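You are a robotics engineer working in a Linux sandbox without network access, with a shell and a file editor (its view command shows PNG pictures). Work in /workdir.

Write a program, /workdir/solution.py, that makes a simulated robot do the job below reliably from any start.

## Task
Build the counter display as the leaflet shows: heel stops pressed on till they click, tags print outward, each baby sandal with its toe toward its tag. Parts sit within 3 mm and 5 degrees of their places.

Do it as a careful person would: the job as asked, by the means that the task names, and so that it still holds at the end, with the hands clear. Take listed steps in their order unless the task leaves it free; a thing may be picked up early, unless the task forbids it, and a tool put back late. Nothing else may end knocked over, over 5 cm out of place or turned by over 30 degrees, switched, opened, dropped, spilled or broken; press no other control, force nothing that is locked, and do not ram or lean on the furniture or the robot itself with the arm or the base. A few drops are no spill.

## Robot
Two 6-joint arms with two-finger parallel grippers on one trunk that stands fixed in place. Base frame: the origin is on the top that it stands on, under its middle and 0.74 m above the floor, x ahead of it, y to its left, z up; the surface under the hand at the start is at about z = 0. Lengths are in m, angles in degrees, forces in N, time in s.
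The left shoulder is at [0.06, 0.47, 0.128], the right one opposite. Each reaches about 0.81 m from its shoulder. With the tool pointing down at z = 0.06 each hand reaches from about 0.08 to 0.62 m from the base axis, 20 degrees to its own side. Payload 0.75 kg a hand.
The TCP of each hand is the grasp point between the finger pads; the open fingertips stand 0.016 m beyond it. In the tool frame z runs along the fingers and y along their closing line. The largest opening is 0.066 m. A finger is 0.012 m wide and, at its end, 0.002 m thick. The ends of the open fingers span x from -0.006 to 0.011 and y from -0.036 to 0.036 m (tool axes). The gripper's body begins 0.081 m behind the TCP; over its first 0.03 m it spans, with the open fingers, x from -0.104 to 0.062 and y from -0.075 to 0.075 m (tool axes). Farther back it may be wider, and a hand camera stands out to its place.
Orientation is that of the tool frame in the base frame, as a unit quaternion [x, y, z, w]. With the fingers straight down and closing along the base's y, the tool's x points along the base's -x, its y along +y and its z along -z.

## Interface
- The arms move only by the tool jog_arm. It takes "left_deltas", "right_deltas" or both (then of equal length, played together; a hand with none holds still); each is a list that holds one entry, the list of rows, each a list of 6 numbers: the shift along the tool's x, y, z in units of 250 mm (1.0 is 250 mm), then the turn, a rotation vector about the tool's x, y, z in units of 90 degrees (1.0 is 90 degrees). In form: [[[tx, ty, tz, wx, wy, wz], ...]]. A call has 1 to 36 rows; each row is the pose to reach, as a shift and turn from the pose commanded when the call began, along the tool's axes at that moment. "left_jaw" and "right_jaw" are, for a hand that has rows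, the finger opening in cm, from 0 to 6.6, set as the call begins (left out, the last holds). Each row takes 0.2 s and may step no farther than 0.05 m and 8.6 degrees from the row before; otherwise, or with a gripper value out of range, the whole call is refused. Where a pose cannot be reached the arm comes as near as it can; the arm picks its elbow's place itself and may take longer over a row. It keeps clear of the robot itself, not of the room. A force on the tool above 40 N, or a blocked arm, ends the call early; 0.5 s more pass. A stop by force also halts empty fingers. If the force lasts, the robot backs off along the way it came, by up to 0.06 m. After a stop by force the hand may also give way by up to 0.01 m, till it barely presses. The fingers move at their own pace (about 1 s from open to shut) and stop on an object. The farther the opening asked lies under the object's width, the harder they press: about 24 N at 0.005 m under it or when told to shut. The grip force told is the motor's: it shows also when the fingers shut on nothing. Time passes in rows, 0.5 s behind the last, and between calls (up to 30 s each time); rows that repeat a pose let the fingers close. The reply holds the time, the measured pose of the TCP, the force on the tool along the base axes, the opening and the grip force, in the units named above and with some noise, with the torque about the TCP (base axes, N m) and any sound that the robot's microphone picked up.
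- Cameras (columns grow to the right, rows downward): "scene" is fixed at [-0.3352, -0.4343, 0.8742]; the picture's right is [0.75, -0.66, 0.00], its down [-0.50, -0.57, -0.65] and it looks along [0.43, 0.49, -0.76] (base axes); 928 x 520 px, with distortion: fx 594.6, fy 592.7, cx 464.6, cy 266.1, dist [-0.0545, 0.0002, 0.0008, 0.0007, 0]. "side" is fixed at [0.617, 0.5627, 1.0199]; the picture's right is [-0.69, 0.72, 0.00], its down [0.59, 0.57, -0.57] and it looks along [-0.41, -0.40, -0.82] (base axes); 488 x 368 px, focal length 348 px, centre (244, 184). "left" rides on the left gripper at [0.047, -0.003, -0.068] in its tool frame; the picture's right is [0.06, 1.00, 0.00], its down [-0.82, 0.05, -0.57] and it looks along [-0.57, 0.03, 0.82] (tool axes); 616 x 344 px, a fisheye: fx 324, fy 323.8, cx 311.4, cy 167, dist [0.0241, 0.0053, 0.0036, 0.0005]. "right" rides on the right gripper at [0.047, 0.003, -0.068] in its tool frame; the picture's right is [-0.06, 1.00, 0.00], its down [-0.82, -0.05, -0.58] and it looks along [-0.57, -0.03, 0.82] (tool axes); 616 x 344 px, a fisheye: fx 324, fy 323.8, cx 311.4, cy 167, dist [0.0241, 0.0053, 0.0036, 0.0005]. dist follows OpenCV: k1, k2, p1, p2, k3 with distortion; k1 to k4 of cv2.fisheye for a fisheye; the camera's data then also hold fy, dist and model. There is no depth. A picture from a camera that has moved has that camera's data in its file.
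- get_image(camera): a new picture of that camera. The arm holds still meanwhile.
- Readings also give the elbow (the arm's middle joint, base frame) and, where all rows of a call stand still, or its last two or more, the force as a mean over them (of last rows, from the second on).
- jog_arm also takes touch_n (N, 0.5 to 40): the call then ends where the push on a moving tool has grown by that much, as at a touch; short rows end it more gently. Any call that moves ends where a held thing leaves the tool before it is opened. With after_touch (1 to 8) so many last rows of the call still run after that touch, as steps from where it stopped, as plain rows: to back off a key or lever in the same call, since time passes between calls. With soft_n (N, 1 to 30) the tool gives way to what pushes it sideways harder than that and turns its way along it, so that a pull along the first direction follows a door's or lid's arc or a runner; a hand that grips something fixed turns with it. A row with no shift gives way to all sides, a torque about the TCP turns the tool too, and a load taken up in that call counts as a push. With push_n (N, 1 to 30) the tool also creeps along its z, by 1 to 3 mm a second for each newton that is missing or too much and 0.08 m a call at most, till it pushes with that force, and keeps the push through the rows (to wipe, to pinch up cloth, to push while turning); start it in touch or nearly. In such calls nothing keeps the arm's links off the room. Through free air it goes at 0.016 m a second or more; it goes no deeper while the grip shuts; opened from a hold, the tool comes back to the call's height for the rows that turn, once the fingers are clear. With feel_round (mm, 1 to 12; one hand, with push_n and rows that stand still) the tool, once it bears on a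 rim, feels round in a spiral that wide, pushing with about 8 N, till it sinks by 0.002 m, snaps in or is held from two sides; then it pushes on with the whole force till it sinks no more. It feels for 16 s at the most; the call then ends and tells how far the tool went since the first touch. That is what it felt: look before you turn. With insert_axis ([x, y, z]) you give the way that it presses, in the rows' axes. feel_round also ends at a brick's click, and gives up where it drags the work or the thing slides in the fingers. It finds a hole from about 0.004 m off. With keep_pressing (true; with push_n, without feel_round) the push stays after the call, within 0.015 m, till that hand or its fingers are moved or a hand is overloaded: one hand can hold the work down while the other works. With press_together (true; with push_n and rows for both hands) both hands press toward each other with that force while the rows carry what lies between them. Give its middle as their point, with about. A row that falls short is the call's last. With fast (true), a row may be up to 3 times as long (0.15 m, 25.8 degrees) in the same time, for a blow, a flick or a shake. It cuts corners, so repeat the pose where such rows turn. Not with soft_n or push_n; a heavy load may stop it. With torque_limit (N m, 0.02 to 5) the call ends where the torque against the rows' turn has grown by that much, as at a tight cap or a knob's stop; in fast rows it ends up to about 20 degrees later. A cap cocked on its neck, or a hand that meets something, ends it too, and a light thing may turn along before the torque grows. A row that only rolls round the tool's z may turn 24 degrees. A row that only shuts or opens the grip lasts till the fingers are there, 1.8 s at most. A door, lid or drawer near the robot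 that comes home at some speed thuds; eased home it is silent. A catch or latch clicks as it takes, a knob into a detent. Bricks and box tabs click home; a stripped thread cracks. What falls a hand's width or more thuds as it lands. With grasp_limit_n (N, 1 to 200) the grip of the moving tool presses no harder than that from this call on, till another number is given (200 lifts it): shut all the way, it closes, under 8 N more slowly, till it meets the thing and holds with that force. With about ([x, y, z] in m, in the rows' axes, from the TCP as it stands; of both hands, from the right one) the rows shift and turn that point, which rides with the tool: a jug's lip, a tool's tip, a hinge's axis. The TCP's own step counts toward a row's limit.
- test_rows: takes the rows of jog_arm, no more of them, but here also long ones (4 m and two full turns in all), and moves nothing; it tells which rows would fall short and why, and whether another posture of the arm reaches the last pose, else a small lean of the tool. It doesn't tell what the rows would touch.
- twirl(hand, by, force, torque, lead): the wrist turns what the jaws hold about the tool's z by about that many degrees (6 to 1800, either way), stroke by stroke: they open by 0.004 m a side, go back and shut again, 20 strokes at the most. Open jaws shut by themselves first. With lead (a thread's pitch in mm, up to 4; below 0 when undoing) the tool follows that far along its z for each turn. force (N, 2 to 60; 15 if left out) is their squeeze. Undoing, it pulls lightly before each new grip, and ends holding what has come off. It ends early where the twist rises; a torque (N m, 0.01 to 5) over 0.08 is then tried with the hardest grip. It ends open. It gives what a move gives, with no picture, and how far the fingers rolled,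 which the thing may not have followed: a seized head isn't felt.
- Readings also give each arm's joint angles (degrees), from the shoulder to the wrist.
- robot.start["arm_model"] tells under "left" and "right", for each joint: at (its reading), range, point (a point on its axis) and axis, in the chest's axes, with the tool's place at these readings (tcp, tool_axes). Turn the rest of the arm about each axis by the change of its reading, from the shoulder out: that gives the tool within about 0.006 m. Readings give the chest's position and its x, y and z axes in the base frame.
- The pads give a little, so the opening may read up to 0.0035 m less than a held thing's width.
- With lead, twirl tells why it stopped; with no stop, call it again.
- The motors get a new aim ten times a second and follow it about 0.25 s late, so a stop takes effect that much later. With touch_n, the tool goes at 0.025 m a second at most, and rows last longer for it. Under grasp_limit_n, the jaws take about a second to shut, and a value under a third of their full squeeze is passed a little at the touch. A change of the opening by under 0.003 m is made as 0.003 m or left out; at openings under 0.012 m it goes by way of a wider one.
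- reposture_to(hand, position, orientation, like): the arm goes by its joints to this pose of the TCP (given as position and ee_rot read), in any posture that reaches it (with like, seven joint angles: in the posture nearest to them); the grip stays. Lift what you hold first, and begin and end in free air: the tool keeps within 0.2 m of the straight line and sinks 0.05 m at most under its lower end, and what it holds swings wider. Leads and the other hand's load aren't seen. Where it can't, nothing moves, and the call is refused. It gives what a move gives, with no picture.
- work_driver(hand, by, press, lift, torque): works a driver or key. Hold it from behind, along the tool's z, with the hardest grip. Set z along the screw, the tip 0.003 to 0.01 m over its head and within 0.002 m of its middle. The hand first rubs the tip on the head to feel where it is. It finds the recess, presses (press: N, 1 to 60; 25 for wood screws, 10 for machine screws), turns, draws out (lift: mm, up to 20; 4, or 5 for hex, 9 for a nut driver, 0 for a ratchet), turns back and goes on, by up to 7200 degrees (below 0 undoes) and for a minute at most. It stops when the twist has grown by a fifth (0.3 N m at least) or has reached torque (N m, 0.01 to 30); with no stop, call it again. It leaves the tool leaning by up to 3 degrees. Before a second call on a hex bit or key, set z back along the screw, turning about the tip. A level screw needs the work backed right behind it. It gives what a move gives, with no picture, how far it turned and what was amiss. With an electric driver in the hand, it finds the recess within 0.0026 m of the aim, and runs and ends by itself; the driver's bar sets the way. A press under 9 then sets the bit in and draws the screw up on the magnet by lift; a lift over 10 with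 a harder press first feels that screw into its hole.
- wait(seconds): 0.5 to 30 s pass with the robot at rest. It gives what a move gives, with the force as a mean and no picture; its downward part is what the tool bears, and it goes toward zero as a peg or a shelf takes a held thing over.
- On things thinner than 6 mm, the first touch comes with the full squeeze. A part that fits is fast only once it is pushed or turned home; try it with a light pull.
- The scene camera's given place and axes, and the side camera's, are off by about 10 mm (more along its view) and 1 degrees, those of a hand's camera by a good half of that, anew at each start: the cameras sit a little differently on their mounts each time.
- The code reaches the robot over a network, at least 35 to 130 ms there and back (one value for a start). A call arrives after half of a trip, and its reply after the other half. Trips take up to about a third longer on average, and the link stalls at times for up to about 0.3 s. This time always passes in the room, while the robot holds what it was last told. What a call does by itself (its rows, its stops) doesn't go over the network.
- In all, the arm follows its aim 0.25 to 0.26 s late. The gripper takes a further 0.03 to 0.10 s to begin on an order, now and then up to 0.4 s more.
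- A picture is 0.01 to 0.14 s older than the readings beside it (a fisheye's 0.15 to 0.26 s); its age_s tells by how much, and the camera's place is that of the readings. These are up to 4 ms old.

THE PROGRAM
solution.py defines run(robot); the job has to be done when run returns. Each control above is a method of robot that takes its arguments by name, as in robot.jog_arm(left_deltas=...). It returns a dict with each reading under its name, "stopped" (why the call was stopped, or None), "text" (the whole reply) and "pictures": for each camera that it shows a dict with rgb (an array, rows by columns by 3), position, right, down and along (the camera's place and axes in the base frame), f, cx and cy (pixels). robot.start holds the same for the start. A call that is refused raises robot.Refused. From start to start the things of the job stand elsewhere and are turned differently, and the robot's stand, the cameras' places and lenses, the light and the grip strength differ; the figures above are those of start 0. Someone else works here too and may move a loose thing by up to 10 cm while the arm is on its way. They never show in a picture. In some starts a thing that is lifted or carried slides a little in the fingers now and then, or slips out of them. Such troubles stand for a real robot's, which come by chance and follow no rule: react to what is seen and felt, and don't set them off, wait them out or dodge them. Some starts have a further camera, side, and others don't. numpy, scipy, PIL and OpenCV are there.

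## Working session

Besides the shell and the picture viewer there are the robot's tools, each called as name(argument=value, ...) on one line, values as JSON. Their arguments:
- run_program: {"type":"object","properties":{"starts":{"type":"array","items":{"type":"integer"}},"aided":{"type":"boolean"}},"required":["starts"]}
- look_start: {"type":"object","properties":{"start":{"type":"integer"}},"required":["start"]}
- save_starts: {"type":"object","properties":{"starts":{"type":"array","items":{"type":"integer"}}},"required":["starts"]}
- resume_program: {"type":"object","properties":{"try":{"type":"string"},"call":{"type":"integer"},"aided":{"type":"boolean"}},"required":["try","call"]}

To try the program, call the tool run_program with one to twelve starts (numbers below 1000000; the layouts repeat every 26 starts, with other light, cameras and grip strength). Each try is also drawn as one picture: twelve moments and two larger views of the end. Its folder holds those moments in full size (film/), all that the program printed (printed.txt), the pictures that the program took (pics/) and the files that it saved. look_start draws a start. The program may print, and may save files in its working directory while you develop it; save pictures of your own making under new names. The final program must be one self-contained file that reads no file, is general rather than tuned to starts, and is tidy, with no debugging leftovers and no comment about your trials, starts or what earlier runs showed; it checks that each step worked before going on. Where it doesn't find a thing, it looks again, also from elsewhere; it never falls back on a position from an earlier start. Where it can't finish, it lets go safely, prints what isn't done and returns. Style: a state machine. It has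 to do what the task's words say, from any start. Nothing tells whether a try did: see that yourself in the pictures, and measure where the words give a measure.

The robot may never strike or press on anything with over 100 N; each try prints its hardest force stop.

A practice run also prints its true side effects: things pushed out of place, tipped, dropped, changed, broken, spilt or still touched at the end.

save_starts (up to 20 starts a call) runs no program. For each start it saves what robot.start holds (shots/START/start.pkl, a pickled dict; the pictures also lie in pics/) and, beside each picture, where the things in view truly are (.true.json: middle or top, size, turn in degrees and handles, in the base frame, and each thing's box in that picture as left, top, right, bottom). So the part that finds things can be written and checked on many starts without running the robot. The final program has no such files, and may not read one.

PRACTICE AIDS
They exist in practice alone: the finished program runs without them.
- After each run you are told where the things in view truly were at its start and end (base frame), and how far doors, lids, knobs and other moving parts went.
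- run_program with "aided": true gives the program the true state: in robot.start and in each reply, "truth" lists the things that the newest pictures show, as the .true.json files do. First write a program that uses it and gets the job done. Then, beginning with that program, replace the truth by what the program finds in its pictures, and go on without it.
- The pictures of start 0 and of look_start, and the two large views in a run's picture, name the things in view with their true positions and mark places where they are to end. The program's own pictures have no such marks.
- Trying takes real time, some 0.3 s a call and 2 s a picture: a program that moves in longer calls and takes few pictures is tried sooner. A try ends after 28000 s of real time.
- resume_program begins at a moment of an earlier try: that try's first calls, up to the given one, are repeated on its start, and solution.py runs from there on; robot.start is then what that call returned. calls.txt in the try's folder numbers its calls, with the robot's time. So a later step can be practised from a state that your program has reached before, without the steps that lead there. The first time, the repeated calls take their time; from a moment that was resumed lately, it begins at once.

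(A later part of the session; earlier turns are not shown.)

```bash
cd /workdir && cat src/c_view.py src/d_parts.py
```

```text
# ---------------------------------------------------------------- pictures and outline fitting

# A stretch of outline: points, the directions along it and out of it, and the image feature that is high inside.
Edge = namedtuple("Edge", "points along outward feature weight")
Fit = namedtuple("Fit", "T information matched expected")


def edge(points, along, outward, feature, weight=1.0):
    points = np.asarray(points, float)
    return Edge(points, np.broadcast_to(along, points.shape), np.broadcast_to(outward, points.shape), feature, weight)


def straight(a, b, n, outward, feature, weight=1.0):
    a, b = np.array(a, float), np.array(b, float)
    return edge(a + (np.arange(n)[:, None] + 0.5) / n * (b - a), unit(b - a), outward, feature, weight)


def arc(centre, radius, angles, feature, weight=1.0, sense=1):
    out = np.c_[np.cos(angles), np.sin(angles), np.zeros(len(angles))]
    return edge(np.asarray(centre) + radius * out, np.cross(Z, out), sense * out, feature, weight)


def rounded_rectangle(half_x, half_y, radius, z, step, feature):
    edges = []
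    for k in range(4):
        R = rot_z(k * np.pi / 2)
        a, b = (half_x, half_y) if k % 2 == 0 else (half_y, half_x)
        edges.append(straight(R @ (a, radius - b, z), R @ (a, b - radius, z), int(2 * (b - radius) / step), R @ X, feature))
        edges.append(arc(R @ (a - radius, b - radius, z), radius, (k + np.array([0.2, 0.5, 0.8])) * np.pi / 2, feature))
    return edges


def finger_outline(opening):
    """The fingers' straight edges as the hand camera sees them, in the tool frame."""
    edges = []
    for side in (1, -1):
        def at(x, y, z):
            return np.array([x, side * (y + opening / 2 / MM), z]) * MM
        edges += [straight(at(-16.85, 4.14, -25), at(-3.0, 0.27, 12.7), 14, -side * Y, "dark"),
                  straight(at(-0.5, -0.06, 16), at(4.5, -0.04, 16), 3, -side * Y, "dark"),
                  straight(at(8.4, 2.72, 14), at(15.3, 17.57, -20), 14, X, "dark")]
    return edges


FINGER_SHADOW = np.array([[-32, 8.4, -67], [-16.85, 4.1, -25], [-1.8, 0, 16], [8, 0, 16], [8, 1.9, 16], [17.8, 23.2, -33],
                          [21.5, 31, -40], [25.3, 31, -50], [26, 45, -62], [-32, 60, -67]]) * MM


class View:
    """One picture of a hand camera, with the camera's calibrated pose."""

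    def __init__(self, picture, arm, q):
        self.picture, self.arm, self.q, self.opening = picture, arm, q, arm.opening
        self.robot_shape = []
        self.rgb = np.asarray(picture["rgb"], np.float32)
        self.focal = np.array([picture["f"], picture.get("fy", picture["f"])])
        self.centre = np.array([picture["cx"], picture["cy"]])
        self.lens = np.r_[np.array(picture["dist"][:4])[::-1], 1.0]
        self.features = {}
        self.refresh()

    def refresh(self):
        """Takes over the arm's present calibration."""
        self.tool = self.arm.tool(self.q)
        self.T = self.arm.camera(self.q)
        self.eye = self.T[:3, 3]
        blocked = np.zeros(self.rgb.shape[:2], np.uint8)
        rim = np.vstack([line(a, b, 8) for a, b in zip(FINGER_SHADOW, FINGER_SHADOW[1:])]) + Y * self.opening / 2
        for side in (1, -1):
            uv = self.project(apply(self.tool, rim * [1, side, 1]))
            cv2.fillPoly(blocked, [np.round(uv).astype(np.int32)], 1)
        self.blocked = cv2.dilate(blocked, np.ones((7, 7), np.uint8)).astype(np.float32)

    def project(self, points):
        local = (points - self.eye) @ self.T[:3, :3]
        off_axis = np.hypot(local[..., 0], local[..., 1]) + 1e-12
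        angle = np.minimum(np.arctan2(off_axis, local[..., 2]), 1.7)
        return local[..., :2] * (angle * np.polyval(self.lens, angle ** 2) / off_axis)[..., None] * self.focal + self.centre

    def rays(self, uv):
        flat = (np.asarray(uv, float) - self.centre) / self.focal
        angles = np.linspace(0, 1.5, 300)
        angle = np.interp(norm(flat), angles * np.polyval(self.lens, angles ** 2), angles)[..., None]
        return np.concatenate([unit(flat) * np.sin(angle), np.cos(angle)], -1) @ self.T[:3, :3].T

    def on_level(self, uv, z):
        """Where the pixels' rays meet the plane at this height."""
        rays = self.rays(uv)
        return self.eye + rays * ((z - self.eye[2]) / np.minimum(rays[..., 2:], -1e-3))

    def sample(self, image, uv, outside=0):
        uv = uv.astype(np.float32)
        flat = uv.reshape(len(uv), -1, 2)
        values = cv2.remap(image, flat[..., 0], flat[..., 1], cv2.INTER_LINEAR, borderValue=(outside,) * 4)
        return values.reshape(uv.shape[:-1] + image.shape[2:])

    def is_clear(self, uv):
        """Whether the pixels lie in the picture and beside the fingers."""
        return self.sample(self.blocked, uv, outside=1) < 0.01

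    def depth_image(self, space, slack):
        height, width = self.rgb.shape[:2]
        uv = np.stack(np.meshgrid(np.arange(1.5, width, 4), np.arange(1.5, height, 4)), -1)
        depth = space.depth(self.eye, self.rays(uv.reshape(-1, 2)), slack).reshape(uv.shape[:2])
        return cv2.resize(depth.astype(np.float32), (width, height), interpolation=cv2.INTER_NEAREST)

    def feature(self, name):
        if name not in self.features:
            self.features[name] = FEATURES[name](self.feature, self).astype(np.float32)
        return self.features[name]

    def match(self, edges, T, reach, occluders=None, masked=True, lenient=False):
        """Seeks the picture's edge across each outline point, up to reach pixels away; if lenient, any strong edge will do."""
        points = np.vstack([e.points for e in edges])
        along, outward = (np.vstack([getattr(e, key) for e in edges]) @ T[:3, :3].T for key in ("along", "outward"))
        names = np.concatenate([[e.feature] * len(e.points) for e in edges])
        weights = np.concatenate([[e.weight] * len(e.points) for e in edges])
        world = apply(T, points)
        uv = self.project(world)
        tangent = unit(self.project(world + 1e-4 * along) - uv)
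        normal = np.c_[-tangent[:, 1], tangent[:, 0]]
        normal *= np.sign(((self.project(world + 1e-4 * outward) - uv) * normal).sum(1))[:, None]
        steps = np.arange(-reach - 2, reach + 2.01, 0.5)
        comb = uv[:, None] + steps[:, None] * normal[:, None]
        clear = self.is_clear(comb) if masked else self.sample(np.ones_like(self.rgb[..., 0]), comb) > 0.99
        clear = clear[:, :-8] & clear[:, 8:]
        visible = clear[:, 2 * reach]
        if occluders is not None:
            visible = visible & ~occluders.hides(self.eye, world)
        colour = sum(self.sample(self.rgb, comb + k * tangent[:, None]) for k in (-1, 0, 1)) / 3
        slope = norm(colour[:, 2:] - colour[:, :-2])
        inside = np.zeros(comb.shape[:2], np.float32)
        for name in set(names):
            inside[names == name] = self.sample(self.feature(name), comb[names == name])
        drop = np.clip(inside[:, :-8] - inside[:, 8:], 0, 1)
        before, peak, after = slope[:, 2:-4], slope[:, 3:-3], slope[:, 4:-2]
        drop = np.maximum(drop, 0.25 * lenient * (peak > 7))
        score = np.sqrt(peak) * drop * (clear & (peak >= before) & (peak > after) & (drop > 0.2) & (peak > 3))
        best = np.argmax(score / (1 + (steps[4:-4] / (reach + 1)) ** 2), 1)
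        at = np.arange(len(uv)), best
        offset = steps[4:-4][best] + 0.25 * (before - after)[at] / np.minimum((before - 2 * peak + after)[at], -1e-6)
        good = visible & (score[at] > 0)
        inner, outer = colour[:, :-8][at].mean(1), colour[:, 8:][at].mean(1)
        bloom = np.sign(inner - outer) * np.interp(np.maximum(inner, outer), (215, 245), (0.2, 0.8))
        found = uv + offset[:, None] * normal
        return Match(self, points[good], found[good], normal[good], weights[good], bloom[good], weights[visible].sum())


class Match(namedtuple("Match", "view points found normal weights bloom expected")):
    """Outline points with the edge pixels found for them; bloom is how far glare may have pushed each one."""

    def misses(self, T):
        """The pixel distances at this pose, and how they change with a nudge of it."""
        world = apply(T, self.points)
        uv = self.view.project(world[None] + np.r_[[np.zeros(3)], 1e-5 * np.eye(3)][:, None])
        across = ((uv - self.found) * self.normal).sum(-1)
        slope = (across[1:] - across[0]).T / 1e-5
        return across[0], np.c_[slope, np.cross(world - T[:3, 3], slope)]


def fit_outline(views, outline, start, prior, reaches=(8, 4, 2), occluders=None, masked=True, roughness=0.0, lenient=False):
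    """Moves a pose until outline(eye in the pose's frame) lies on the edges in all views."""
    T, glare = start, np.zeros(len(views))
    tolerance = max(1.0, *(roughness * view.focal[0] / norm(start[:3, 3] - view.eye) for view in views))
    for reach in np.maximum(reaches, round(2 * tolerance)):
        matches = [v.match(outline(apply(inverse(T), v.eye)), T, reach, occluders, masked, lenient and reach <= 2) for v in views]
        for softness in (0.6, 0.3, 0.2):
            information, pull, matched = np.zeros((6, 6)), prior @ difference(T, start), 0.0
            for k, match in enumerate(matches):
                raw, slope = match.misses(T)
                miss = raw + glare[k] * match.bloom
                weight = match.weights / (1 + (miss / (softness * reach + 0.1)) ** 2) / max(0.6, 0.4 * reach) ** 2
                stiffness, coupling = 1 + weight @ match.bloom ** 2, slope.T @ (weight * match.bloom)
                glare[k] = -(weight * match.bloom) @ raw / stiffness
                information += slope.T @ (slope * weight[:, None]) - np.outer(coupling, coupling) / stiffness
                pull += slope.T @ (weight * raw) + coupling * glare[k]
                matched += match.weights[abs(miss) < tolerance].sum()
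            T = nudged(T, -np.linalg.solve(information + prior, pull))
    return Fit(T, information, matched, sum(match.expected for match in matches))


def support(fit):
    return fit.matched / max(fit.expected, 1.0)


def is_clearly_better(fit, other):
    return fit.matched > 1.15 * other.matched + 3


def best_fit(view, outline, starts, prior, widest, occluders=None, roughness=0.0):
    """The best of a narrow and a wide search from each of these poses; the first gives way only to a clearly better one."""
    fits = [fit_outline([view], outline, T, prior, reaches, occluders, roughness=roughness, lenient=True)
            for T in starts for reaches in ((6, 3, 2, 2), (widest, widest // 2, 4, 2, 2))]
    first, best = (max(some, key=lambda fit: fit.matched) for some in (fits[:2], fits))
    return best if is_clearly_better(best, first) else first


def in_frame(outline, T, eye):
    """The outline of something that has this pose in some frame, as an outline of that frame."""
    return [e._replace(points=apply(T, e.points), along=e.along @ T[:3, :3].T, outward=e.outward @ T[:3, :3].T)
            for e in outline(apply(inverse(T), eye))]


def colour_axes(rgb):
    """Lightness, warmth (red against blue) and greenness, as logarithms."""
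    r, g, b = np.moveaxis(np.log(rgb + 8), -1, 0)
    return np.stack([np.log(rgb.mean(-1) + 8), r - b, g - (r + b) / 2], -1)


def table_colour(view):
    """The colour of the large cool-toned surface in a picture."""
    colours = colour_axes(cv2.GaussianBlur(view.rgb, (0, 0), 2))[view.blocked == 0]
    colours = colours[colours[:, 0] > np.percentile(colours[:, 0], 90) - 1.0]
    return np.median(colours[colours[:, 1] < np.percentile(colours[:, 1], 5) + 0.1], 0)


def ramp(values, low, high):
    return np.clip((values - low) / (high - low), 0, 1)


FEATURES = {
    "colour": lambda f, view: colour_axes(cv2.GaussianBlur(view.rgb, (0, 0), 0.7)) - view.arm.table_colour,
    "light": lambda f, view: 2 * np.log(view.rgb.mean(2) + 8),
    "dark": lambda f, view: -f("light"),
    "lightness": lambda f, view: f("colour")[..., 0],
    "warmth": lambda f, view: f("colour")[..., 1],
    "coolness": lambda f, view: -f("warmth"),
    "tint": lambda f, view: f("colour")[..., 2],
    "redness": lambda f, view: -2 * f("tint"),
    "greenness": lambda f, view: 4 * np.maximum(f("tint"), 0) - 0.3 * f("lightness") - 0.5 * np.maximum(f("warmth"), 0.5),
    "blueness": lambda f, view: -np.maximum(f("lightness"), -0.8) - np.maximum(f("warmth"), 0.1),
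    "wood": lambda f, view: ramp(f("warmth"), 0.45, 0.6) * ramp(f("tint"), -0.12, -0.07) * ramp(f("tint"), 0.14, 0.1),
    "red": lambda f, view: ramp(f("tint"), -0.09, -0.16),
    "green": lambda f, view: ramp(f("tint"), 0.06, 0.11) * ramp(f("warmth"), 0.62, 0.55),
    "blue": lambda f, view: ramp(f("warmth"), 0.1, 0.03) * ramp(-10 * f("tint") - 0.8 * f("lightness") - 2 * f("warmth"), 0.4, 0.7),
    "black": lambda f, view: (ramp(f("lightness"), -0.15, -0.45) * ramp(f("warmth"), 0.0, 0.08) * ramp(f("warmth"), 0.4, 0.3)
                              * ramp(abs(f("tint")), 0.07, 0.05)),
    "table": lambda f, view: ramp(f("warmth"), 0.2, 0.12) * ramp(f("lightness"), -0.6, -0.4) * ramp(f("lightness"), 0.45, 0.3),
}


# ---------------------------------------------------------------- the plate

PLATE_TOP = 0.024
COLUMNS = (0.085, 0.0, -0.085)
PEG_ROWS = (0.07, -0.03)
SLOT_ROW = -0.097
PEG_HEIGHT = 0.014


def round_outline(eye, radius, bottom, top, feature, n, x=0.0, y=0.0, weight=1.0):
    """The silhouette of a cylinder along z: its bottom rim, its top rim and its sides."""
    towards = np.arctan2(eye[1] - y, eye[0] - x)
    width = np.arccos(min(1.0, radius / max(np.hypot(eye[0] - x, eye[1] - y), 1e-6)))
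    edges = []
    for z, end in ((bottom, -1), (top, 1)):
        span = (width, 2 * np.pi - width) if end * (eye[2] - z) > 0 else (-width, width)
        count = int(radius * (span[1] - span[0]) / (3.5 * MM) + 1.5) * (span[1] - span[0] > 0.6)
        rim = arc((x, y, z), radius, towards + np.linspace(*span, count + 2)[1:-1], feature, weight)
        edges.append(rim._replace(outward=rim.outward + end * Z))
    for a in (towards + width, towards - width) if width > 0.3 else ():
        out = rot_z(a) @ X
        edges.append(straight((x, y, bottom) + radius * out, (x, y, top) + radius * out, n, out, feature, weight))
    return edges


def plate_outline(eye):
    """The plate in its own frame, which lies on the table under its middle with the slots toward -x."""
    edges = rounded_rectangle(0.11475, 0.12975, 0.012, PLATE_TOP - 0.0006, 0.008, "light")
    for y in COLUMNS:
        for out, half, length, n in ((X, 0.0052, 0.02, 8), (-X, 0.0052, 0.02, 8), (Y, 0.0228, 0.003, 2), (-Y, 0.0228, 0.003, 2)):
            middle, along = np.array([SLOT_ROW, y, PLATE_TOP - 0.0006]) + half * out, np.cross(Z, out)
            middle[2] -= 0.5 * MM * ((eye - middle) @ out < 0)
            edges.append(straight(middle - length * along, middle + length * along, n, -out, "light"))
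        for x in PEG_ROWS:
            edges += round_outline(eye, 0.00485, PLATE_TOP + 0.002, PLATE_TOP + 0.011, "dark", 3, x, y, weight=0.5)[2:]
    return edges


PLATE_SOLIDS = [box((-0.115, -0.13, 0), (0.115, 0.13, PLATE_TOP))] + [
    cylinder(0.005, PLATE_TOP, PLATE_TOP + PEG_HEIGHT, x, y) for x in PEG_ROWS for y in COLUMNS]


# ---------------------------------------------------------------- the loose parts
# Each part's frame lies under its middle and has the plate's axes once the part is in its place.

def only(stretch, keep):
    return Edge(stretch.points[keep], stretch.along[keep], stretch.outward[keep], stretch.feature, stretch.weight)


def beside(eye, edges, solid):
    """The edges without the points that are seen before or behind the solid."""
    space = Space([solid])
    return [only(e, space.depth(eye, unit(e.points - eye), 0.5 * MM) > 1) for e in edges]


# A way to pinch a part: the point between the pads, how far down the fingers it lies, the turn of the
# closing line from y, the part's width there, the hand's tilts about that line, and a cost.
Pinch = namedtuple("Pinch", "point depth turn width tilts cost")


SP=[0.00985,0.0008,0.0083];TP=0
class Kind:
    """What all kinds of part share. A rest is a pose in which the part can lie on the table; the
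    fingers keep above the height `floor` on it; it sinks by `engage` onto or into its seat. It may
    shift and turn by `play` between the pads; its outline is good to `roughness`."""

    is_round, has_mark, least_support, least_paint = False, False, 0.6, 0.5
    play, roughness, rests = (0.7 * MM, 0.7 * DEG), 0.0, [pose()]
    leeway, slips = (5 * MM, 6 * DEG), [pose()]

    def paints(self):
        return [self.paint] * len(self.solids)


class Post(Kind):
    family, paint, is_round, radius = "post", "wood", True, 0.013
    floor, engage = 0.005, PEG_HEIGHT

    def __init__(self, name, length):
        self.name, self.length = name, length
        self.solids = [cylinder(self.radius, 0, length), cylinder(0.005, length, length + 0.008)]
        self.rests = [pose(), pose((-length / 2, 0, self.radius), rot_y(90 * DEG))]
        self.pinches = [Pinch((0, 0, length - drop), 0.004, 0, 0.026, range(-60, 61, 15), cost)
                        for drop, cost in ((min(0.03, 0.4 * length), 0), (0.008, 1))]

    def outline(self, eye):
        body = round_outline(eye, 0.01285, 0.0003, self.length - 0.0004, "warmth", int(self.length / 0.005))
        tenon = round_outline(eye, 0.0049, self.length, self.length + 0.0068, "warmth", 3)[1:]
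        return beside(eye, body, self.solids[1]) + beside(eye, tenon, self.solids[0])


class Shelf(Kind):
    family, name, paint, has_mark = "shelf", "shelf", "wood", True
    thickness, pin, pin_top = 0.008, 0.075, 0.017
    solids = [box((-0.088, -0.029, 0), (0.088, 0.029, thickness)), cylinder(0.003, thickness, pin_top, pin)]
    floor, engage = 0.0015, 0.008
    leeway, slips = (4 * MM, 2.2 * DEG), [pose(), pose(Z * 0.0045, rot_y(4.3 * DEG)), pose(Z * 0.0045, rot_y(-4.3 * DEG))]
    pinches = [Pinch((x, 0, 0.004), 0.01, 0, 0.058, range(-30, 31, 10), (x / 0.02) ** 2) for x in (0, -0.02, 0.02, -0.045, 0.045, -0.068, 0.068)]

    def outline(self, eye):
        edges = []
        for e in rounded_rectangle(0.0879, 0.02895, 0.01, self.thickness, 0.0065, "warmth"):
            facing = (unit(eye - e.points) * e.outward).sum(1) > 0.2
            edges += [only(e, ~facing), only(e, facing)._replace(feature="light")]
        for x in (-0.05, 0.05):
            rim = arc((x, 0, self.thickness), 0.0053, np.arange(0, 360, 30) * DEG, "light", sense=-1)
            facing = (unit(eye - rim.points) * rim.outward).sum(1) > 0.1
            edges += [only(rim, facing), only(rim, ~facing)._replace(feature="warmth", weight=0.5)]
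        return edges

    def outline_with_pin(self, eye):
        return self.outline(eye) + round_outline(eye, 0.0029, self.thickness + MM, self.pin_top - 0.0005, "coolness", 4, self.pin)[1:]

    def mark(self, view, T, occluders):
        """Evidence that the pin stands at the end where this pose has it."""
        evidence = 0.0
        for end in (1, -1):
            head = apply(T, [(end * self.pin, 0, self.pin_top - MM)])
            ray = unit(head[0] - view.eye) @ T[:3, :3]
            behind = np.array([end * self.pin, 0]) + ray[:2] * (self.pin_top - self.thickness) / max(-ray[2], 0.1)
            patch = view.project(head + MM * np.array([(0, 0, 0), X, -X, Y, -Y]) @ T[:3, :3].T)
            if np.all(abs(behind) < (0.084, 0.024)) and view.is_clear(patch).all() and not occluders.hides(view.eye, head)[0]:
                grey = 1 - 2 * ramp(view.sample(view.feature("warmth"), patch).min(), 0.4, 0.65)
                evidence += end * grey * min(2.0, (0.3 / norm(head[0] - view.eye)) ** 2)
        return evidence


class Stop(Kind):
    family, name, paint, is_round, radius, length = "stop", "heel stop", "black", True, 0.01, 0.022
    least_paint, solids = 0.3, [cylinder(radius, 0, length)]
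    rests = [pose(), pose((-length / 2, 0, radius), rot_y(90 * DEG))]
    floor, engage = 0.003, 0.009
    pinches = [Pinch((0, 0, 0.013), 0.005, 0, 0.02, range(-50, 51, 10), 0)]

    def outline(self, eye):
        """The glossy bevel round the top mirrors the surroundings, so the flat top stands in for it."""
        edges = round_outline(eye, SP[0], SP[1], 0.0195, "dark", 6)
        edges[1] = round_outline(eye, SP[2], 0, self.length, "dark", 1)[1]
        return edges


class Tag(Kind):
    """A small slab with its print toward -x."""

    family, has_mark = "tag", True
    solids = [box((-0.0045, -0.022, 0), (0.0045, 0.022, 0.034))]
    rests = [pose(), pose((-0.017, 0, 0.0045), rot_y(90 * DEG))]
    floor, engage = 0.012, 0.008
    pinches = [Pinch((0, 0, 0.026), 0.006, 0, 0.044, range(-60, 61, 10), 0), Pinch((0, 0, 0.026), 0.006, 90 * DEG, 0.009, range(-45, 46, 15), 0)]

    def __init__(self, colour):
        self.name, self.paint = colour + " tag", colour

    def outline(self, eye):
        """The silhouette without the faces that are seen so flat that they mirror the surroundings."""
        middle, half = self.solids[0].T[:3, 3], self.solids[0].half - TP
        faces = [(a, unit(eye - middle - a * half) @ a > 0.18) for a in np.r_[np.eye(3), -np.eye(3)]]
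        edges = []
        for (a, a_shows), (b, b_shows) in itertools.product(faces, faces):
            if a @ b == 0 and a_shows and not b_shows:
                centre, reach = middle + (a + b) * half, np.cross(a, b) * (half - MM)
                edges.append(straight(centre - reach, centre + reach, int(norm(reach) / 0.002) + 1, a + b, self.paint + "ness"))
        return edges

    def mark(self, view, T, occluders):
        """Evidence that the print is on the face where this pose has it."""
        towards = apply(inverse(T), view.eye) - Z * 0.017
        sharpness, face = abs(unit(towards)[0]) / norm(towards), np.sign(towards[0])
        y, z = (axis.ravel() for axis in np.meshgrid(np.arange(-17, 18), np.arange(5, 30)))
        points = apply(T, np.c_[np.full(len(y), face * 4.5), y, z] * MM)
        uv = view.project(points)
        clear = view.is_clear(uv) & ~occluders.hides(view.eye, points)
        if sharpness < 0.7 or clear.mean() < 0.7:
            return 0.0
        text = (z >= 23) | ((z >= 13) & (abs(y) <= 11))
        terms = np.c_[text, np.ones(len(y)), y, z][clear]
        brighter = np.linalg.lstsq(terms, view.sample(view.feature("lightness"), uv)[clear], rcond=None)[0][0]
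        return face * (1 - 2 * ramp(brighter, 0.02, 0.1)) * min(2.0, sharpness ** 2 / 2)


class Sandal(Kind):
    """A sole with its toe toward -x, arched bands over it and a strap round the heel."""

    family, least_support, play, roughness = "sandal", 0.45, (2.5 * MM, 3 * DEG), 0.7 * MM
    half_length, sole_top, floor, engage, leeway = 0.0675, 0.0107, 0.0025, 0.0, (2.2 * MM, 3 * DEG)
    pinches = [Pinch((0.012, 0.0022, 0.006), 0.01, 0, 0.035, range(-40, 41, 10), 0)]
    STATIONS = np.linspace(-90, 90, 11) * DEG
    LEFT = CubicSpline(STATIONS, np.array([0, 6.6, 17.1, 21.7, 22.9, 19.4, 17.9, 17.2, 14.6, 8.8, -0.3]) * MM)
    RIGHT = CubicSpline(STATIONS, np.array([0, -10, -20.1, -22.5, -22.1, -15.1, -13.6, -15.5, -14.4, -8.4, -0.3]) * MM)

    def __init__(self, colour, bands, heel_height):
        """Each band is given in mm: where its left and right feet stand, its width and its height."""
        self.name, self.paint = colour + " sandal", colour
        stations = np.linspace(-90, 90, 31) * DEG
        x = self.half_length * np.sin(stations)
        self.sole = np.c_[np.r_[x, x[-2::-1]], np.r_[self.RIGHT(stations), self.LEFT(stations[-2::-1])], np.full(61, self.sole_top)]
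        self.ribbons = [self.band(*np.array(band) * MM) for band in bands]
        around = np.linspace(-90, 90, 13) * DEG
        loop = np.vstack([[22, -15], np.c_[34 + 28.4 * np.cos(around), 0.2 + 14.9 * np.sin(around)], [22, 15.4]])
        loop = np.c_[loop, heel_height + 0.165 * (loop[:, 0] - 36)] * MM
        self.ribbons.append((loop + Z * 0.0032, loop - Z * 0.0032))
        for foot, head in ((15.8, 14.4), (-14.8, -14)):
            upright = line((44.8, foot, 10.8), (44.8, head, heel_height), 5) * MM
            self.ribbons.append((upright + X * 0.0031, upright - X * 0.0031))
        top = max(rail[:, 2].max() for ribbon in self.ribbons for rail in ribbon)
        self.solids = [box((-0.0675, -0.023, 0), (-0.005, 0.023, self.sole_top)), box((-0.005, -0.016, 0), (0.0675, 0.019, self.sole_top)),
                       box((-0.05, -0.021, self.sole_top), (-0.01, 0.021, 0.031)), box((-0.005, -0.015, self.sole_top), (0.033, 0.018, top)),
                       box((0.033, -0.015, self.sole_top), (0.063, 0.016, (heel_height + 7) * MM))]

    def paints(self):
        return ["wood"] * 2 + [self.paint] * 3

    def band(self, left, right, width, height):
        angles, middle, rails = np.linspace(2, 178, 19) * DEG, (left + right) / 2, []
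        for side in (1, -1):
            x = middle + (left - right) / 2 * np.cos(angles) + side * width / 2
            a, b = self.LEFT(np.arcsin(x / self.half_length)), self.RIGHT(np.arcsin(x / self.half_length))
            rise = height + 0.325 * (x - middle) - self.sole_top
            rails.append(np.c_[x, (a + b) / 2 + ((a - b) / 2 - 0.0004) * np.cos(angles), self.sole_top + rise * np.sin(angles) ** 0.95])
        return rails

    def outline(self, eye):
        ahead = unit(Z * 0.02 - eye)
        across = unit(np.cross(ahead, (0.3, 0.2, 1)))
        axes = np.c_[across, np.cross(ahead, across), ahead]

        def pixels(points):
            local = (points - eye) @ axes
            return np.clip(local[..., :2] / np.maximum(local[..., 2:], 0.005) * norm(eye) * 1500 + 200, 0, 399)

        def is_bare(points):
            u, v = np.round(pixels(points)).astype(int).T
            return straps[v, u] == 0

        def sideways(points, along, outward):
            side = np.cross(unit(points - eye), along)
            lean = (unit(side) * outward).sum(1)
            return unit(side) * np.sign(lean)[:, None], (abs(lean) > 0.15) & (norm(side) > 0.3)

        straps = np.zeros((400, 400), np.uint8)
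        for a, b in self.ribbons:
            for quad in pixels(np.stack([a[1:], a[:-1], b[:-1], b[1:]], 1)):
                cv2.fillConvexPoly(straps, (quad * 16).astype(np.int32), 1, shift=4)
        points, along = (self.sole[1:] + self.sole[:-1]) / 2, unit(np.diff(self.sole, axis=0))
        outward = np.cross(along, Z)
        points[(unit(eye - points) * outward).sum(1) > 0.05, 2] = 0.0012
        side, keep = sideways(points, along, outward)
        edges = [only(edge(points, along, outward, "warmth", 0.7), keep & is_bare(points + side * 2 * MM) & is_bare(points - side * 2 * MM))]
        for rail, other in (pair for ribbon in self.ribbons for pair in (ribbon, ribbon[::-1])):
            points, along = (rail[1:] + rail[:-1]) / 2, unit(np.diff(rail, axis=0))
            face = unit(np.cross(along, (rail - other)[1:]))
            side, keep = sideways(points, along, np.cross(face, along))
            keep &= is_bare(points + side * 1.5 * MM) & is_bare(points + side * 2.5 * MM)
            points = points + 0.8 * MM * face * np.sign((face * side).sum(1))[:, None]
            edges.append(only(edge(points, along, side, self.paint + "ness"), keep))
        return edges


POSTS = [Post("short post", 0.04), Post("medium post", 0.075), Post("tall post", 0.11)]
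SHELF, STOP = Shelf(), Stop()
TAGS = [Tag(colour) for colour in ("red", "blue", "green")]
SANDALS = [Sandal("red", [(-36.3, -36.1, 21.2, 25.4), (21.9, 11, 21.3, 51.4)], 38.3),
           Sandal("blue", [(-44, -44.1, 11.1, 22.5), (-26.6, -26.5, 12.1, 28.7), (0.3, 16.3, 13.8, 45.6), (16.2, -1.9, 14.1, 43.8)], 33.2),
           Sandal("green", [(-42.5, -13.6, 13.1, 30.3), (-14, -43.2, 14, 32.3), (23.2, 13.7, 11.3, 51.4)], 36.2)]
```

```bash
cd /workdir && cat src/e_arm.py src/f_route.py src/g_calibration.py
```

```text
# ---------------------------------------------------------------- arms

FRICTION_BAND = np.array([0.12, 0.25, 0.35, 0.2, 0.25, 0.2]) * DEG
GIVE = np.array([0.2, 0.19, 0.24, 0.7, 0.7, 0.7]) * DEG  # how far each joint yields to one newton metre
SHOULDER = np.eye(6)[1]
# Expected size of an arm's faults: joint zeros, camera place and turn, shoulder place and turn, tool place.
FAULT_SIZE = np.r_[np.array([1.5, 1, 1, 3, 2, 3]) * DEG, [7 * MM] * 3, [0.6 * DEG] * 3,
                   [0.7 * MM] * 3, np.array([0.5, 0.5, 0.05]) * DEG, [0.5 * MM] * 3]


class Trouble(Exception):
    """A step did not go as planned."""


class Arm:
    """One arm. Joint angles are the ones that its motors read; poses are calibrated."""

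    def __init__(self, robot, name):
        self.robot, self.name = robot, name
        side = 1 if name == "right" else -1
        self.chain = Chain(side)
        self.nominal_mount = pose((0.0469, side * 0.0028, -0.068), rot_z(-side * 176.55 * DEG) @ rot_y(35.08 * DEG) @ rot_z(-90 * DEG))
        self.calibrate(np.zeros(len(FAULT_SIZE)))
        self.play, self.sag, self.clicks = np.zeros(6), np.zeros(6), 0
        self.take(robot.start)
        self.aim = self.q
        self.rested = True
        self.first_picture = robot.start["pictures"][name]
        self.table_colour = table_colour(self.preview(self.q))

    def calibrate(self, fault):
        shoulder = pose(self.chain.shoulder)
        self.fault, self.zeros, self.tip = fault, fault[:6], pose(fault[18:])
        self.mount = nudged(self.nominal_mount, fault[6:12])
        self.stand = nudged(shoulder, fault[12:18]) @ inverse(shoulder)

    def frames(self, q):
        upper, fore, tool = self.chain.frames(q + self.zeros)
        return self.stand @ upper, self.stand @ fore, self.stand @ tool @ self.tip

    def tool(self, q=None):
        return self.frames(self.q if q is None else q)[2]

    def camera(self, q):
        return self.tool(q) @ self.mount

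    def slopes(self, function):
        """How each fault nudges the pose that the function returns."""
        fault, T, columns = self.fault, function(), []
        for step in 1e-5 * np.eye(len(fault)):
            self.calibrate(fault + step)
            columns.append(difference(function(), T) / 1e-5)
        self.calibrate(fault)
        return np.array(columns).T

    def solve(self, T):
        return self.chain.solve(inverse(self.stand) @ T @ inverse(self.tip)) - self.zeros

    def joints(self, T):
        """The joint readings that put the tool at this pose, or None."""
        q = self.solve(T)
        return q if np.all((q > JOINT_LOW) & (q < JOINT_HIGH)) else None

    def strain(self, T):
        """How awkward each of the tool poses is for the arm; infinite where it is out of reach."""
        q = self.solve(T)
        spare = np.minimum(q - JOINT_LOW, JOINT_HIGH - q) / DEG
        cost = ((ramp(spare, 15, 0) ** 2).sum(-1) + 4 * ramp(spare[..., 2], 30, 0) ** 2
                + (q[..., 3] / (50 * DEG)) ** 2 + (q[..., 5] / (200 * DEG)) ** 2)
        return np.where(spare.min(-1) > 4, cost, np.inf)

    def friction(self):
        """How far the aim of each joint must lead to move it; the shoulder's share grows with its load."""
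        _, fore, tool = self.chain.frames(self.q)
        return FRICTION_BAND + SHOULDER * 1.4 * DEG * norm(((fore + tool)[:3, 3] / 2 - self.chain.shoulder)[:2])

    def take(self, reply):
        """Takes over the readings; the rounded joint angles and tool pose refine each other."""
        self.reply, self.opening = reply, reply[self.name + "_gripper_width"]
        self.bearing, self.squeeze = reply[self.name + "_force"][2], reply[self.name + "_finger_force"]
        self.clicks += any(text.startswith("heard") and ("snap" in text or "click" in text) for text in reply["text"].splitlines())
        q = np.delete(reply[self.name + "_joint angles"], 2) * DEG
        read = pose(reply[self.name + "_position"], Rotation.from_quat(reply[self.name + "_ee_rot"]).as_matrix())
        J, weight = self.chain.jacobian(q), spread(0.1 * MM, 0.05 * DEG)
        self.q = q + np.linalg.solve(J.T @ weight @ J + spread(0.03 * DEG, 0.03 * DEG), J.T @ weight @ difference(read, self.chain.tool(q)))

    def rows(self, aims):
        back = inverse(self.chain.tool(self.aim))
        steps = [back @ self.chain.tool(q) for q in aims]
        return [[[float(v) for v in np.r_[T[:3, 3] / 0.25, rotvec(T[:3, :3]) / (np.pi / 2)]] for T in steps]]

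    def send(self, aims, jaw=None, **options):
        """Runs one call through these joint aims."""
        order = {self.name + "_deltas": self.rows(aims), **options}
        if jaw is not None:
            order[self.name + "_jaw"] = float(np.clip(jaw, 0, FULL_OPENING) * 100)
        was, steps = self.q, np.diff([self.aim] + list(aims), axis=0)
        self.take(self.robot.jog_arm(**order))
        if self.reply["stopped"] or "out of reach" in self.reply["text"]:
            self.aim, self.play, self.rested = self.q, np.zeros(6), False
            raise Trouble(f"the {self.name} arm was stopped: {self.reply['stopped'] or 'out of reach'}")
        band = self.friction()
        for step in np.where(abs(steps).sum(0) > 4 * band, steps, (steps.sum(0) - self.q + was) / len(steps)):
            self.play = np.clip(self.play + step / band, -1, 1)
        self.aim, self.rested = aims[-1], len(aims) > 2 and np.array_equal(aims[-1], aims[-3])

    def divide(self, a, b, stride):
        """Joint aims from a to b that move the tool by no more than the stride each."""
        n = max(1, int(np.ceil(abs(b - a).max() / (stride * 200 * DEG))))
        while True:
            aims = line(a, b, n + 1)
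            tools = [self.chain.tool(q) for q in aims]
            steps = np.array([difference(A, B) for A, B in zip(tools[1:], tools)])
            if norm(steps[:, :3]).max() <= stride and norm(steps[:, 3:]).max() <= stride * 180 * DEG:
                return list(aims[1:])
            n += 1 + n // 8

    def follow(self, path, jaw=None, stride=0.044):
        """Goes through the joint waypoints and comes to rest."""
        aims = []
        for a, b in zip([self.aim] + path, path):
            aims += self.divide(a, b, stride) + [b]
        aims += [aims[-1]] * 2
        for part in np.array_split(aims, 1 + len(aims) // 30):
            self.send(list(part), jaw)

    def glide(self, T, step=0.015, touching=False):
        """Moves the tool straight to a pose, aiming beyond it by the friction and by the sag last seen in free air."""
        start = self.tool()
        way = difference(T, start)
        count = int(max(norm(way[:3]) / step, norm(way[3:]) / (5 * DEG))) + 1
        path = [self.joints(nudged(start, way * share)) for share in np.arange(1, count + 1) / count]
        if any(q is None for q in path):
            raise Trouble(f"the {self.name} arm cannot reach that far")
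        if not touching:
            self.sag = self.aim - self.q - self.play * self.friction()
        moves = abs(path[-1] - self.q) > 0.5 * FRICTION_BAND.min()
        play = np.where(moves, 0.25 * self.play + 0.75 * np.sign(path[-1] - self.q), self.play)
        aims = [q + self.sag + play * self.friction() for q in path]
        self.send(self.divide(self.aim, aims[0], 0.04) + aims[1:] + aims[-1:] * 2)

    def rise(self, height):
        """Lifts the tool straight off what it touches, by as much of this height as it reaches."""
        heights = [h for h in np.linspace(0, height, 9) if self.joints(shifted(self.tool(), Z * h)) is not None]
        self.glide(shifted(self.tool(), Z * max(heights, default=0.0)), touching=True)

    def line_up(self, T, point, tolerance):
        """Brings the tool to where a dip of the shoulder alone takes a point of it to its place under the pose T.

        The joints stick and slip, so each try ends a little off; the shoulder moves the hand almost straight down."""
        goal, target = self.joints(T), apply(T, point)
        if goal is None:
            raise Trouble(f"the {self.name} arm cannot reach that far")
        arc = (apply(self.tool(goal + 0.01 * SHOULDER), point) - target) / 0.01
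        for height in (0.026, 0.01):
            self.glide(self.tool(goal + SHOULDER * height / arc[2]))
        for k in range(8):
            miss = apply(self.tool(self.q + SHOULDER * (goal - self.q)), point) - target
            note("   miss", (miss - arc * miss[2] / arc[2])[:2] / MM, "h %.1f" % ((apply(self.tool(), point) - target)[2] / MM), (self.q - goal) / DEG * 10)  # dev
            if norm(miss - arc * miss[2] / arc[2]) < tolerance * (1 + k / 8):
                break
            self.glide(self.tool(goal + SHOULDER * min(self.q[1] - goal[1], 0.004 / arc[2])))

    def sink(self, point, level):
        """Dips by the shoulder until a point of the tool is at this height or something bears it."""
        free = np.clip(self.bearing, 2, 8)
        for _ in range(5):
            left = apply(self.tool(), point)[2] - level
            if left < 0 or self.bearing > free + 5:
                break
            turn = max(left + MM, 2.5 * MM) / -self.chain.jacobian(self.q)[2, 1] + (1 - self.play[1]) * self.friction()[1]
            self.send([self.aim + SHOULDER * turn * share for share in (0.4, 0.7, 1.0, 1.0, 1.0)])
            self.play[1] = 1.0
            note("   sink %.1f -> %.1f" % (left / MM, (apply(self.tool(), point)[2] - level) / MM), self.reply[self.name + "_force"])  # dev

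    def bear_down(self, point, force, turn):
        """Adds about this force, straight down, to what a point of the tool presses with, and turns the tool a little."""
        J, lever = self.chain.jacobian(self.q), self.tool()[:3, :3] @ point
        torques = J.T @ np.r_[-Z, np.cross(Z, lever)] * force
        self.send([self.aim + GIVE * torques + np.linalg.solve(J, np.r_[0, 0, 0, turn])] * 4)

    def set_jaw(self, opening, **options):
        self.send([self.aim] * 3, opening, **options)

    def reset_aim(self):
        """Makes the present pose the commanded one, which a stopped call leaves unknown."""
        self.aim, self.play = self.q, np.zeros(6)
        T = self.chain.tool(self.aim)
        self.take(self.robot.reposture_to(hand=self.name, position=T[:3, 3].tolist(), like=list(self.reply[self.name + "_joint angles"]),
                                          orientation=Rotation.from_matrix(T[:3, :3]).as_quat().tolist()))

    def preview(self, q):
        """The geometry of a view from these joint angles."""
        return View(self.first_picture, self, q)

    def look(self):
        if not self.rested:
            self.send([self.aim] * 3)
        return View(self.robot.get_image(camera=self.name)["pictures"][self.name], self, self.q)


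# ---------------------------------------------------------------- routes through free air

UPPER_ARM_SOLID = box((-0.03, -0.035, -0.03), (0.08, 0.035, 0.335))
UPPER_SKIN = skin(box((-0.03, -0.035, 0.18), (0.08, 0.035, 0.335)), 0.055)
FORE_SKIN = skin(box((-0.035, -0.045, -0.03), (0.035, 0.045, FOREARM + 0.03)), 0.046)
LEVERS = np.array([0.8, 0.8, 0.55, 0.3, 0.33, 0.14])
ROUTE_MARGIN = 0.022


def perch(arm, bearing, radius, z, tilt=0.0):
    """A tool pose in the arm's own plane; the bearing counts from straight ahead toward the middle."""
    turn = rot_z(arm.chain.side * bearing)
    return pose(arm.chain.shoulder * [1, 1, 0] + turn @ X * radius + Z * z, turn @ rot_y(tilt) @ DOWN)


class Router:
    """Finds an arm's way through a space, with what its hand carries (points in the tool frame)."""

    def __init__(self, arm, space, opening, load=()):
        self.arm, self.space = arm, space
        self.tips = np.vstack([fingers_skin(opening), np.reshape(load, (-1, 3))])
        self.own = Space([UPPER_ARM_SOLID])

    def body_gap(self, q, limit):
        """The room round the arm behind the fingers, and between the hand and the upper arm."""
        upper, fore, tool = self.arm.frames(q)
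        for points in (apply(tool, PALM_SKIN), apply(fore, FORE_SKIN), apply(upper, UPPER_SKIN)):
            limit = self.space.gap(points, limit)
        return self.own.gap(apply(inverse(upper) @ tool, np.vstack([PALM_SKIN[::3], self.tips[::3]])), limit)

    def gap(self, q, limit=0.06):
        return self.space.gap(apply(self.arm.tool(q), self.tips), self.body_gap(q, limit))

    def is_free(self, a, b, margin_a=ROUTE_MARGIN, margin_b=ROUTE_MARGIN):
        """Whether the straight way in the joints keeps the margin, which may taper toward its ends."""
        length, gone = abs(b - a) @ LEVERS + 1e-9, 0.0
        while gone < length:
            margin = min(ROUTE_MARGIN, margin_a + 0.1 * gone, margin_b + 0.1 * (length - gone))
            spare = self.gap(a + (b - a) * gone / length) - margin
            if spare < 0:
                return False
            gone += max(0.008, 1.3 * spare)
        return True

    def ways_out(self, q):
        """Short straight ways from q into freer air, as lists of waypoints."""
        T, ways = self.arm.tool(q), [[q]]
        margin = self.gap(q) - 2 * MM
        inward = unit((self.arm.chain.shoulder - T[:3, 3]) * [1, 1, 0])
        for direction in (Z, -T[:3, 2], unit(Z + inward), unit(Z - inward)):
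            way = [q]
            for rise in (0.04, 0.09, 0.15, 0.22):
                step = self.arm.joints(shifted(T, direction * rise))
                if step is None or not self.is_free(way[-1], step, margin + 0.1 * (rise - 0.04)):
                    break
                way = way + [step]
                ways.append(way)
        return ways

    def route(self, a, b):
        """Joint waypoints from a to b, or None."""
        margin_a, margin_b = self.gap(a) - 2 * MM, self.gap(b) - 2 * MM
        if self.is_free(a, b, margin_a, margin_b):
            return [b]
        outs, ins = self.ways_out(a), self.ways_out(b)
        random = np.random.default_rng(0)
        vias = [[]]
        for _ in range(30):
            bearing = random.uniform(min(a[0], b[0]) - 0.3, max(a[0], b[0]) + 0.3)
            q = self.arm.joints(perch(self.arm, bearing, random.uniform(0.22, 0.42), random.uniform(0.2, 0.34), random.uniform(-0.3, 0.3)))
            if q is not None and self.gap(q) > 1.5 * ROUTE_MARGIN:
                vias.append([np.r_[q[:5], random.choice([a[5], b[5], 0.0])]])
        options = [(out, via, back[::-1]) for out in outs for via in vias for back in ins]
        options.sort(key=lambda option: (abs(np.diff(sum(option, []), axis=0)) @ LEVERS).sum() + 0.5 * len(option[1]))
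        known = {}
        for out, via, back in options:
            legs = list(zip([out[-1]] + via, via + [back[0]]))
            for p, q in legs:
                key = p.tobytes(), q.tobytes()
                if key not in known:
                    known[key] = self.is_free(p, q, margin_a if p is a else ROUTE_MARGIN, margin_b if q is b else ROUTE_MARGIN)
                if not known[key]:
                    break
            else:
                return self.shortened(out + via + back, margin_a, margin_b)[1:]
        return None

    def shortened(self, path, margin_a, margin_b):
        k = 1
        while k < len(path) - 1:
            if self.is_free(path[k - 1], path[k + 1], margin_a if k == 1 else ROUTE_MARGIN, margin_b if k == len(path) - 2 else ROUTE_MARGIN):
                path = path[:k] + path[k + 1:]
            else:
                k += 1
        return path


# ---------------------------------------------------------------- calibration on the plate and the fingers

CELL = 0.004
GRID = np.stack(np.meshgrid(np.arange(-0.08, 0.76, CELL), np.arange(-0.8, 0.8, CELL), [0.0], indexing="ij"), -1)[:, :, 0]
PLATE_FREEDOM = np.array([1.0, 1.0, 0.3 * MM, 0.03 * DEG, 0.03 * DEG, 3.0])
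Sighting = namedtuple("Sighting", "arm q seen information of_plate")


def from_above(view, image, z, depth=None):
    """The image as it would lie on a level plane at this height, and where that plane is in view."""
    uv = view.project(GRID + Z * z)
    clear = view.is_clear(uv)
    if depth is not None:
        clear &= view.sample(depth, uv) > norm(GRID + Z * z - view.eye)
    return view.sample(image, uv), clear


def stencil(half_x, half_y, yaw, size):
    cells = np.stack(np.meshgrid(*[np.arange(-size, size + 1) * CELL] * 2, indexing="ij"), -1) @ rot_z(yaw)[:2, :2]
    return np.clip((np.array([half_x, half_y]) - abs(cells)) / CELL + 0.5, 0, 1).prod(-1).astype(np.float32)


def plate_guesses(view):
    """Poses at which a light, plain patch of the plate's size lies in the picture, the likeliest first."""
    light, clear = from_above(view, cv2.GaussianBlur(view.feature("light"), (0, 0), 1.5), PLATE_TOP)
    clear = clear.astype(np.float32)
    bright = clear * np.clip(1 + (light - np.percentile(light[clear > 0], 93)), 0, 1).astype(np.float32)
    guesses = []
    for yaw in np.arange(-90, 90, 10) * DEG:
        inner = stencil(0.11, 0.125, yaw, 55)
        ring = stencil(0.14, 0.155, yaw, 55) - stencil(0.12, 0.135, yaw, 55)
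        score = sum(sign * cv2.filter2D(bright, -1, kernel) / (cv2.filter2D(clear, -1, kernel) + 0.3 * kernel.sum())
                    for sign, kernel in ((1, inner), (-1, ring)))
        at = np.unravel_index(np.argmax(score), score.shape)
        guesses += [(score[at], pose(GRID[at], rot_z(yaw + turn))) for turn in (0, np.pi)]
    return [T for _, T in sorted(guesses, key=lambda guess: -guess[0])]


class Calibration:
    """Estimates both arms' faults and the plate's pose from all sightings together."""

    def __init__(self, arms):
        self.arms, self.sightings, self.plate = arms, [], None
        count = len(FAULT_SIZE)
        self.columns = {arm: slice(6 + k * count, 6 + (k + 1) * count) for k, arm in enumerate(arms)}
        self.prior = np.diag(np.r_[PLATE_FREEDOM, FAULT_SIZE, FAULT_SIZE] ** -2.0)
        self.information = self.prior

    @staticmethod
    def weakened(information, shift, turn):
        """The information left when the pose itself is only good to these deviations."""
        return np.linalg.inv(np.linalg.inv(information + spread(1.0, 1.0)) + np.linalg.inv(spread(shift, turn)))

    def see_fingers(self, view):
        fits = [fit_outline([view], lambda eye: finger_outline(view.opening), view.tool @ pose(shift),
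                            spread(8 * MM, DEG), (32, 16, 8, 4, 2), masked=False)
                for shift in itertools.product(*[(0, -8 * MM, 8 * MM)] * 3)]
        fit = max(fits, key=lambda fit: fit.matched)
        if support(fit) > 0.8:
            self.add(view, fit, 0.5 * MM, 0.4 * DEG, False)
        return support(fit) > 0.8

    def see_plate(self, view, occluders):
        """Adds a sighting of the plate if it shows well in the view."""
        known = any(s.of_plate and s.arm is view.arm for s in self.sightings)
        guesses = [self.plate] if known else plate_guesses(view)[:8]
        fits = [fit_outline([view], plate_outline, T, spread(0.02, 3 * DEG), reaches, occluders)
                for T in guesses for reaches in ((20, 12, 6, 3, 2, 2), (10, 6, 3, 2, 2), (4, 2, 2))]
        fit = max(fits, key=lambda fit: fit.matched)
        if fit.matched < 60 or support(fit) < 0.75:
            return False
        if self.plate is None:
            self.plate = pose(fit.T[:3, 3] * [1, 1, 0], rot_z(heading(fit.T)))
        self.add(view, fit, 0.3 * MM, 0.07 * DEG, True)
        return True

    def add(self, view, fit, shift, turn, of_plate):
        axes = np.kron(np.eye(2), fit.T[:3, :3])
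        information = axes.T @ self.weakened(fit.information, shift, turn) @ axes
        self.sightings.append(Sighting(view.arm, view.q, inverse(view.T) @ fit.T, information, of_plate))
        self.solve()
        view.refresh()

    def terms(self, sighting):
        """A sighting's miss and its slopes by all unknowns, along the seen thing's own axes."""
        arm = sighting.arm

        def seen():
            return (arm.camera(sighting.q) if sighting.of_plate else arm.mount) @ sighting.seen
        slopes = np.zeros((6, len(self.prior)))
        slopes[:, :6] = -np.eye(6) * sighting.of_plate
        slopes[:, self.columns[arm]] = arm.slopes(seen)
        axes = np.kron(np.eye(2), seen()[:3, :3].T)
        return axes @ difference(seen(), self.plate if sighting.of_plate else np.eye(4)), axes @ slopes

    def solve(self):
        for _ in range(3):
            level = np.zeros(6) if self.plate is None else difference(self.plate, pose(self.plate[:3, 3] * [1, 1, 0], rot_z(heading(self.plate))))
            information, pull = self.prior.copy(), self.prior @ np.concatenate([level] + [arm.fault for arm in self.arms])
            for sighting in self.sightings:
                miss, slopes = self.terms(sighting)
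                weight = sighting.information
                if sighting is not self.sightings[-1]:
                    weight = weight / (1 + miss @ weight @ miss / 50)
                information += slopes.T @ weight @ slopes
                pull += slopes.T @ weight @ miss
            step = -np.linalg.solve(information, pull)
            if self.plate is not None:
                self.plate = nudged(self.plate, step[:6])
            for arm in self.arms:
                arm.calibrate(arm.fault + step[self.columns[arm]])
            self.information = information
            if abs(step).max() < 1e-3:
                break

    def forecast(self, view):
        """What a sighting of the plate in a view yet to be taken would add to the information."""
        edges = plate_outline(apply(inverse(self.plate), view.eye))
        points, along = np.vstack([e.points for e in edges]), np.vstack([e.along for e in edges])
        uv = view.project(apply(self.plate, points))
        normal = unit(view.project(apply(self.plate, points + 1e-4 * along)) - uv) @ [[0, 1], [-1, 0]]
        clear = view.is_clear(uv + 10 * normal) & view.is_clear(uv - 10 * normal)
        if clear.mean() < 0.6:
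            return None
        slope = Match(view, points[clear], uv[clear], normal[clear], None, None, None).misses(self.plate)[1]
        slopes = self.terms(Sighting(view.arm, view.q, inverse(view.T) @ self.plate, None, True))[1]
        slopes = np.kron(np.eye(2), self.plate[:3, :3]) @ slopes
        return slopes.T @ self.weakened(slope.T @ slope / 0.64, 0.3 * MM, 0.07 * DEG) @ slopes

    def best_viewpoints(self, arm, router, count):
        """Joint angles from which further sightings of the plate tell the most about an arm."""
        random, options = np.random.default_rng(1), []
        for _ in range(6000):
            R = rot_z(random.uniform(-np.pi, np.pi)) @ rot(np.r_[random.uniform(-0.6, 0.6, 2), 0]) @ DOWN
            T = pose(self.plate[:3, 3] + np.r_[random.uniform(-0.3, 0.3, 2), random.uniform(0.17, 0.34)], R)
            camera = apply(inverse(T @ arm.nominal_mount), self.plate[:3, 3])
            q = arm.joints(T) if camera[2] > 0.8 * norm(camera) and camera[1] < 0 else None
            if q is not None and len(options) < 70 and router.gap(q) > 0.03:
                gain = self.forecast(arm.preview(q))
                options += [(q, gain)] * (gain is not None)
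        chosen, information = [], self.information
        for _ in range(min(count, len(options))):
            q, gain = options.pop(int(np.argmax([np.linalg.slogdet(information + gain)[1] for _, gain in options])))
            chosen, information = chosen + [q], information + gain
        return chosen


def in_order(start, stops):
    """The joint angles ordered into a short tour."""
    tour, stops = [start], list(stops)
    while stops:
        tour.append(stops.pop(int(np.argmin([(abs(q - tour[-1]) * [2, 2, 2, 1, 1, 1]).max() for q in stops]))))
    return tour[1:]
```

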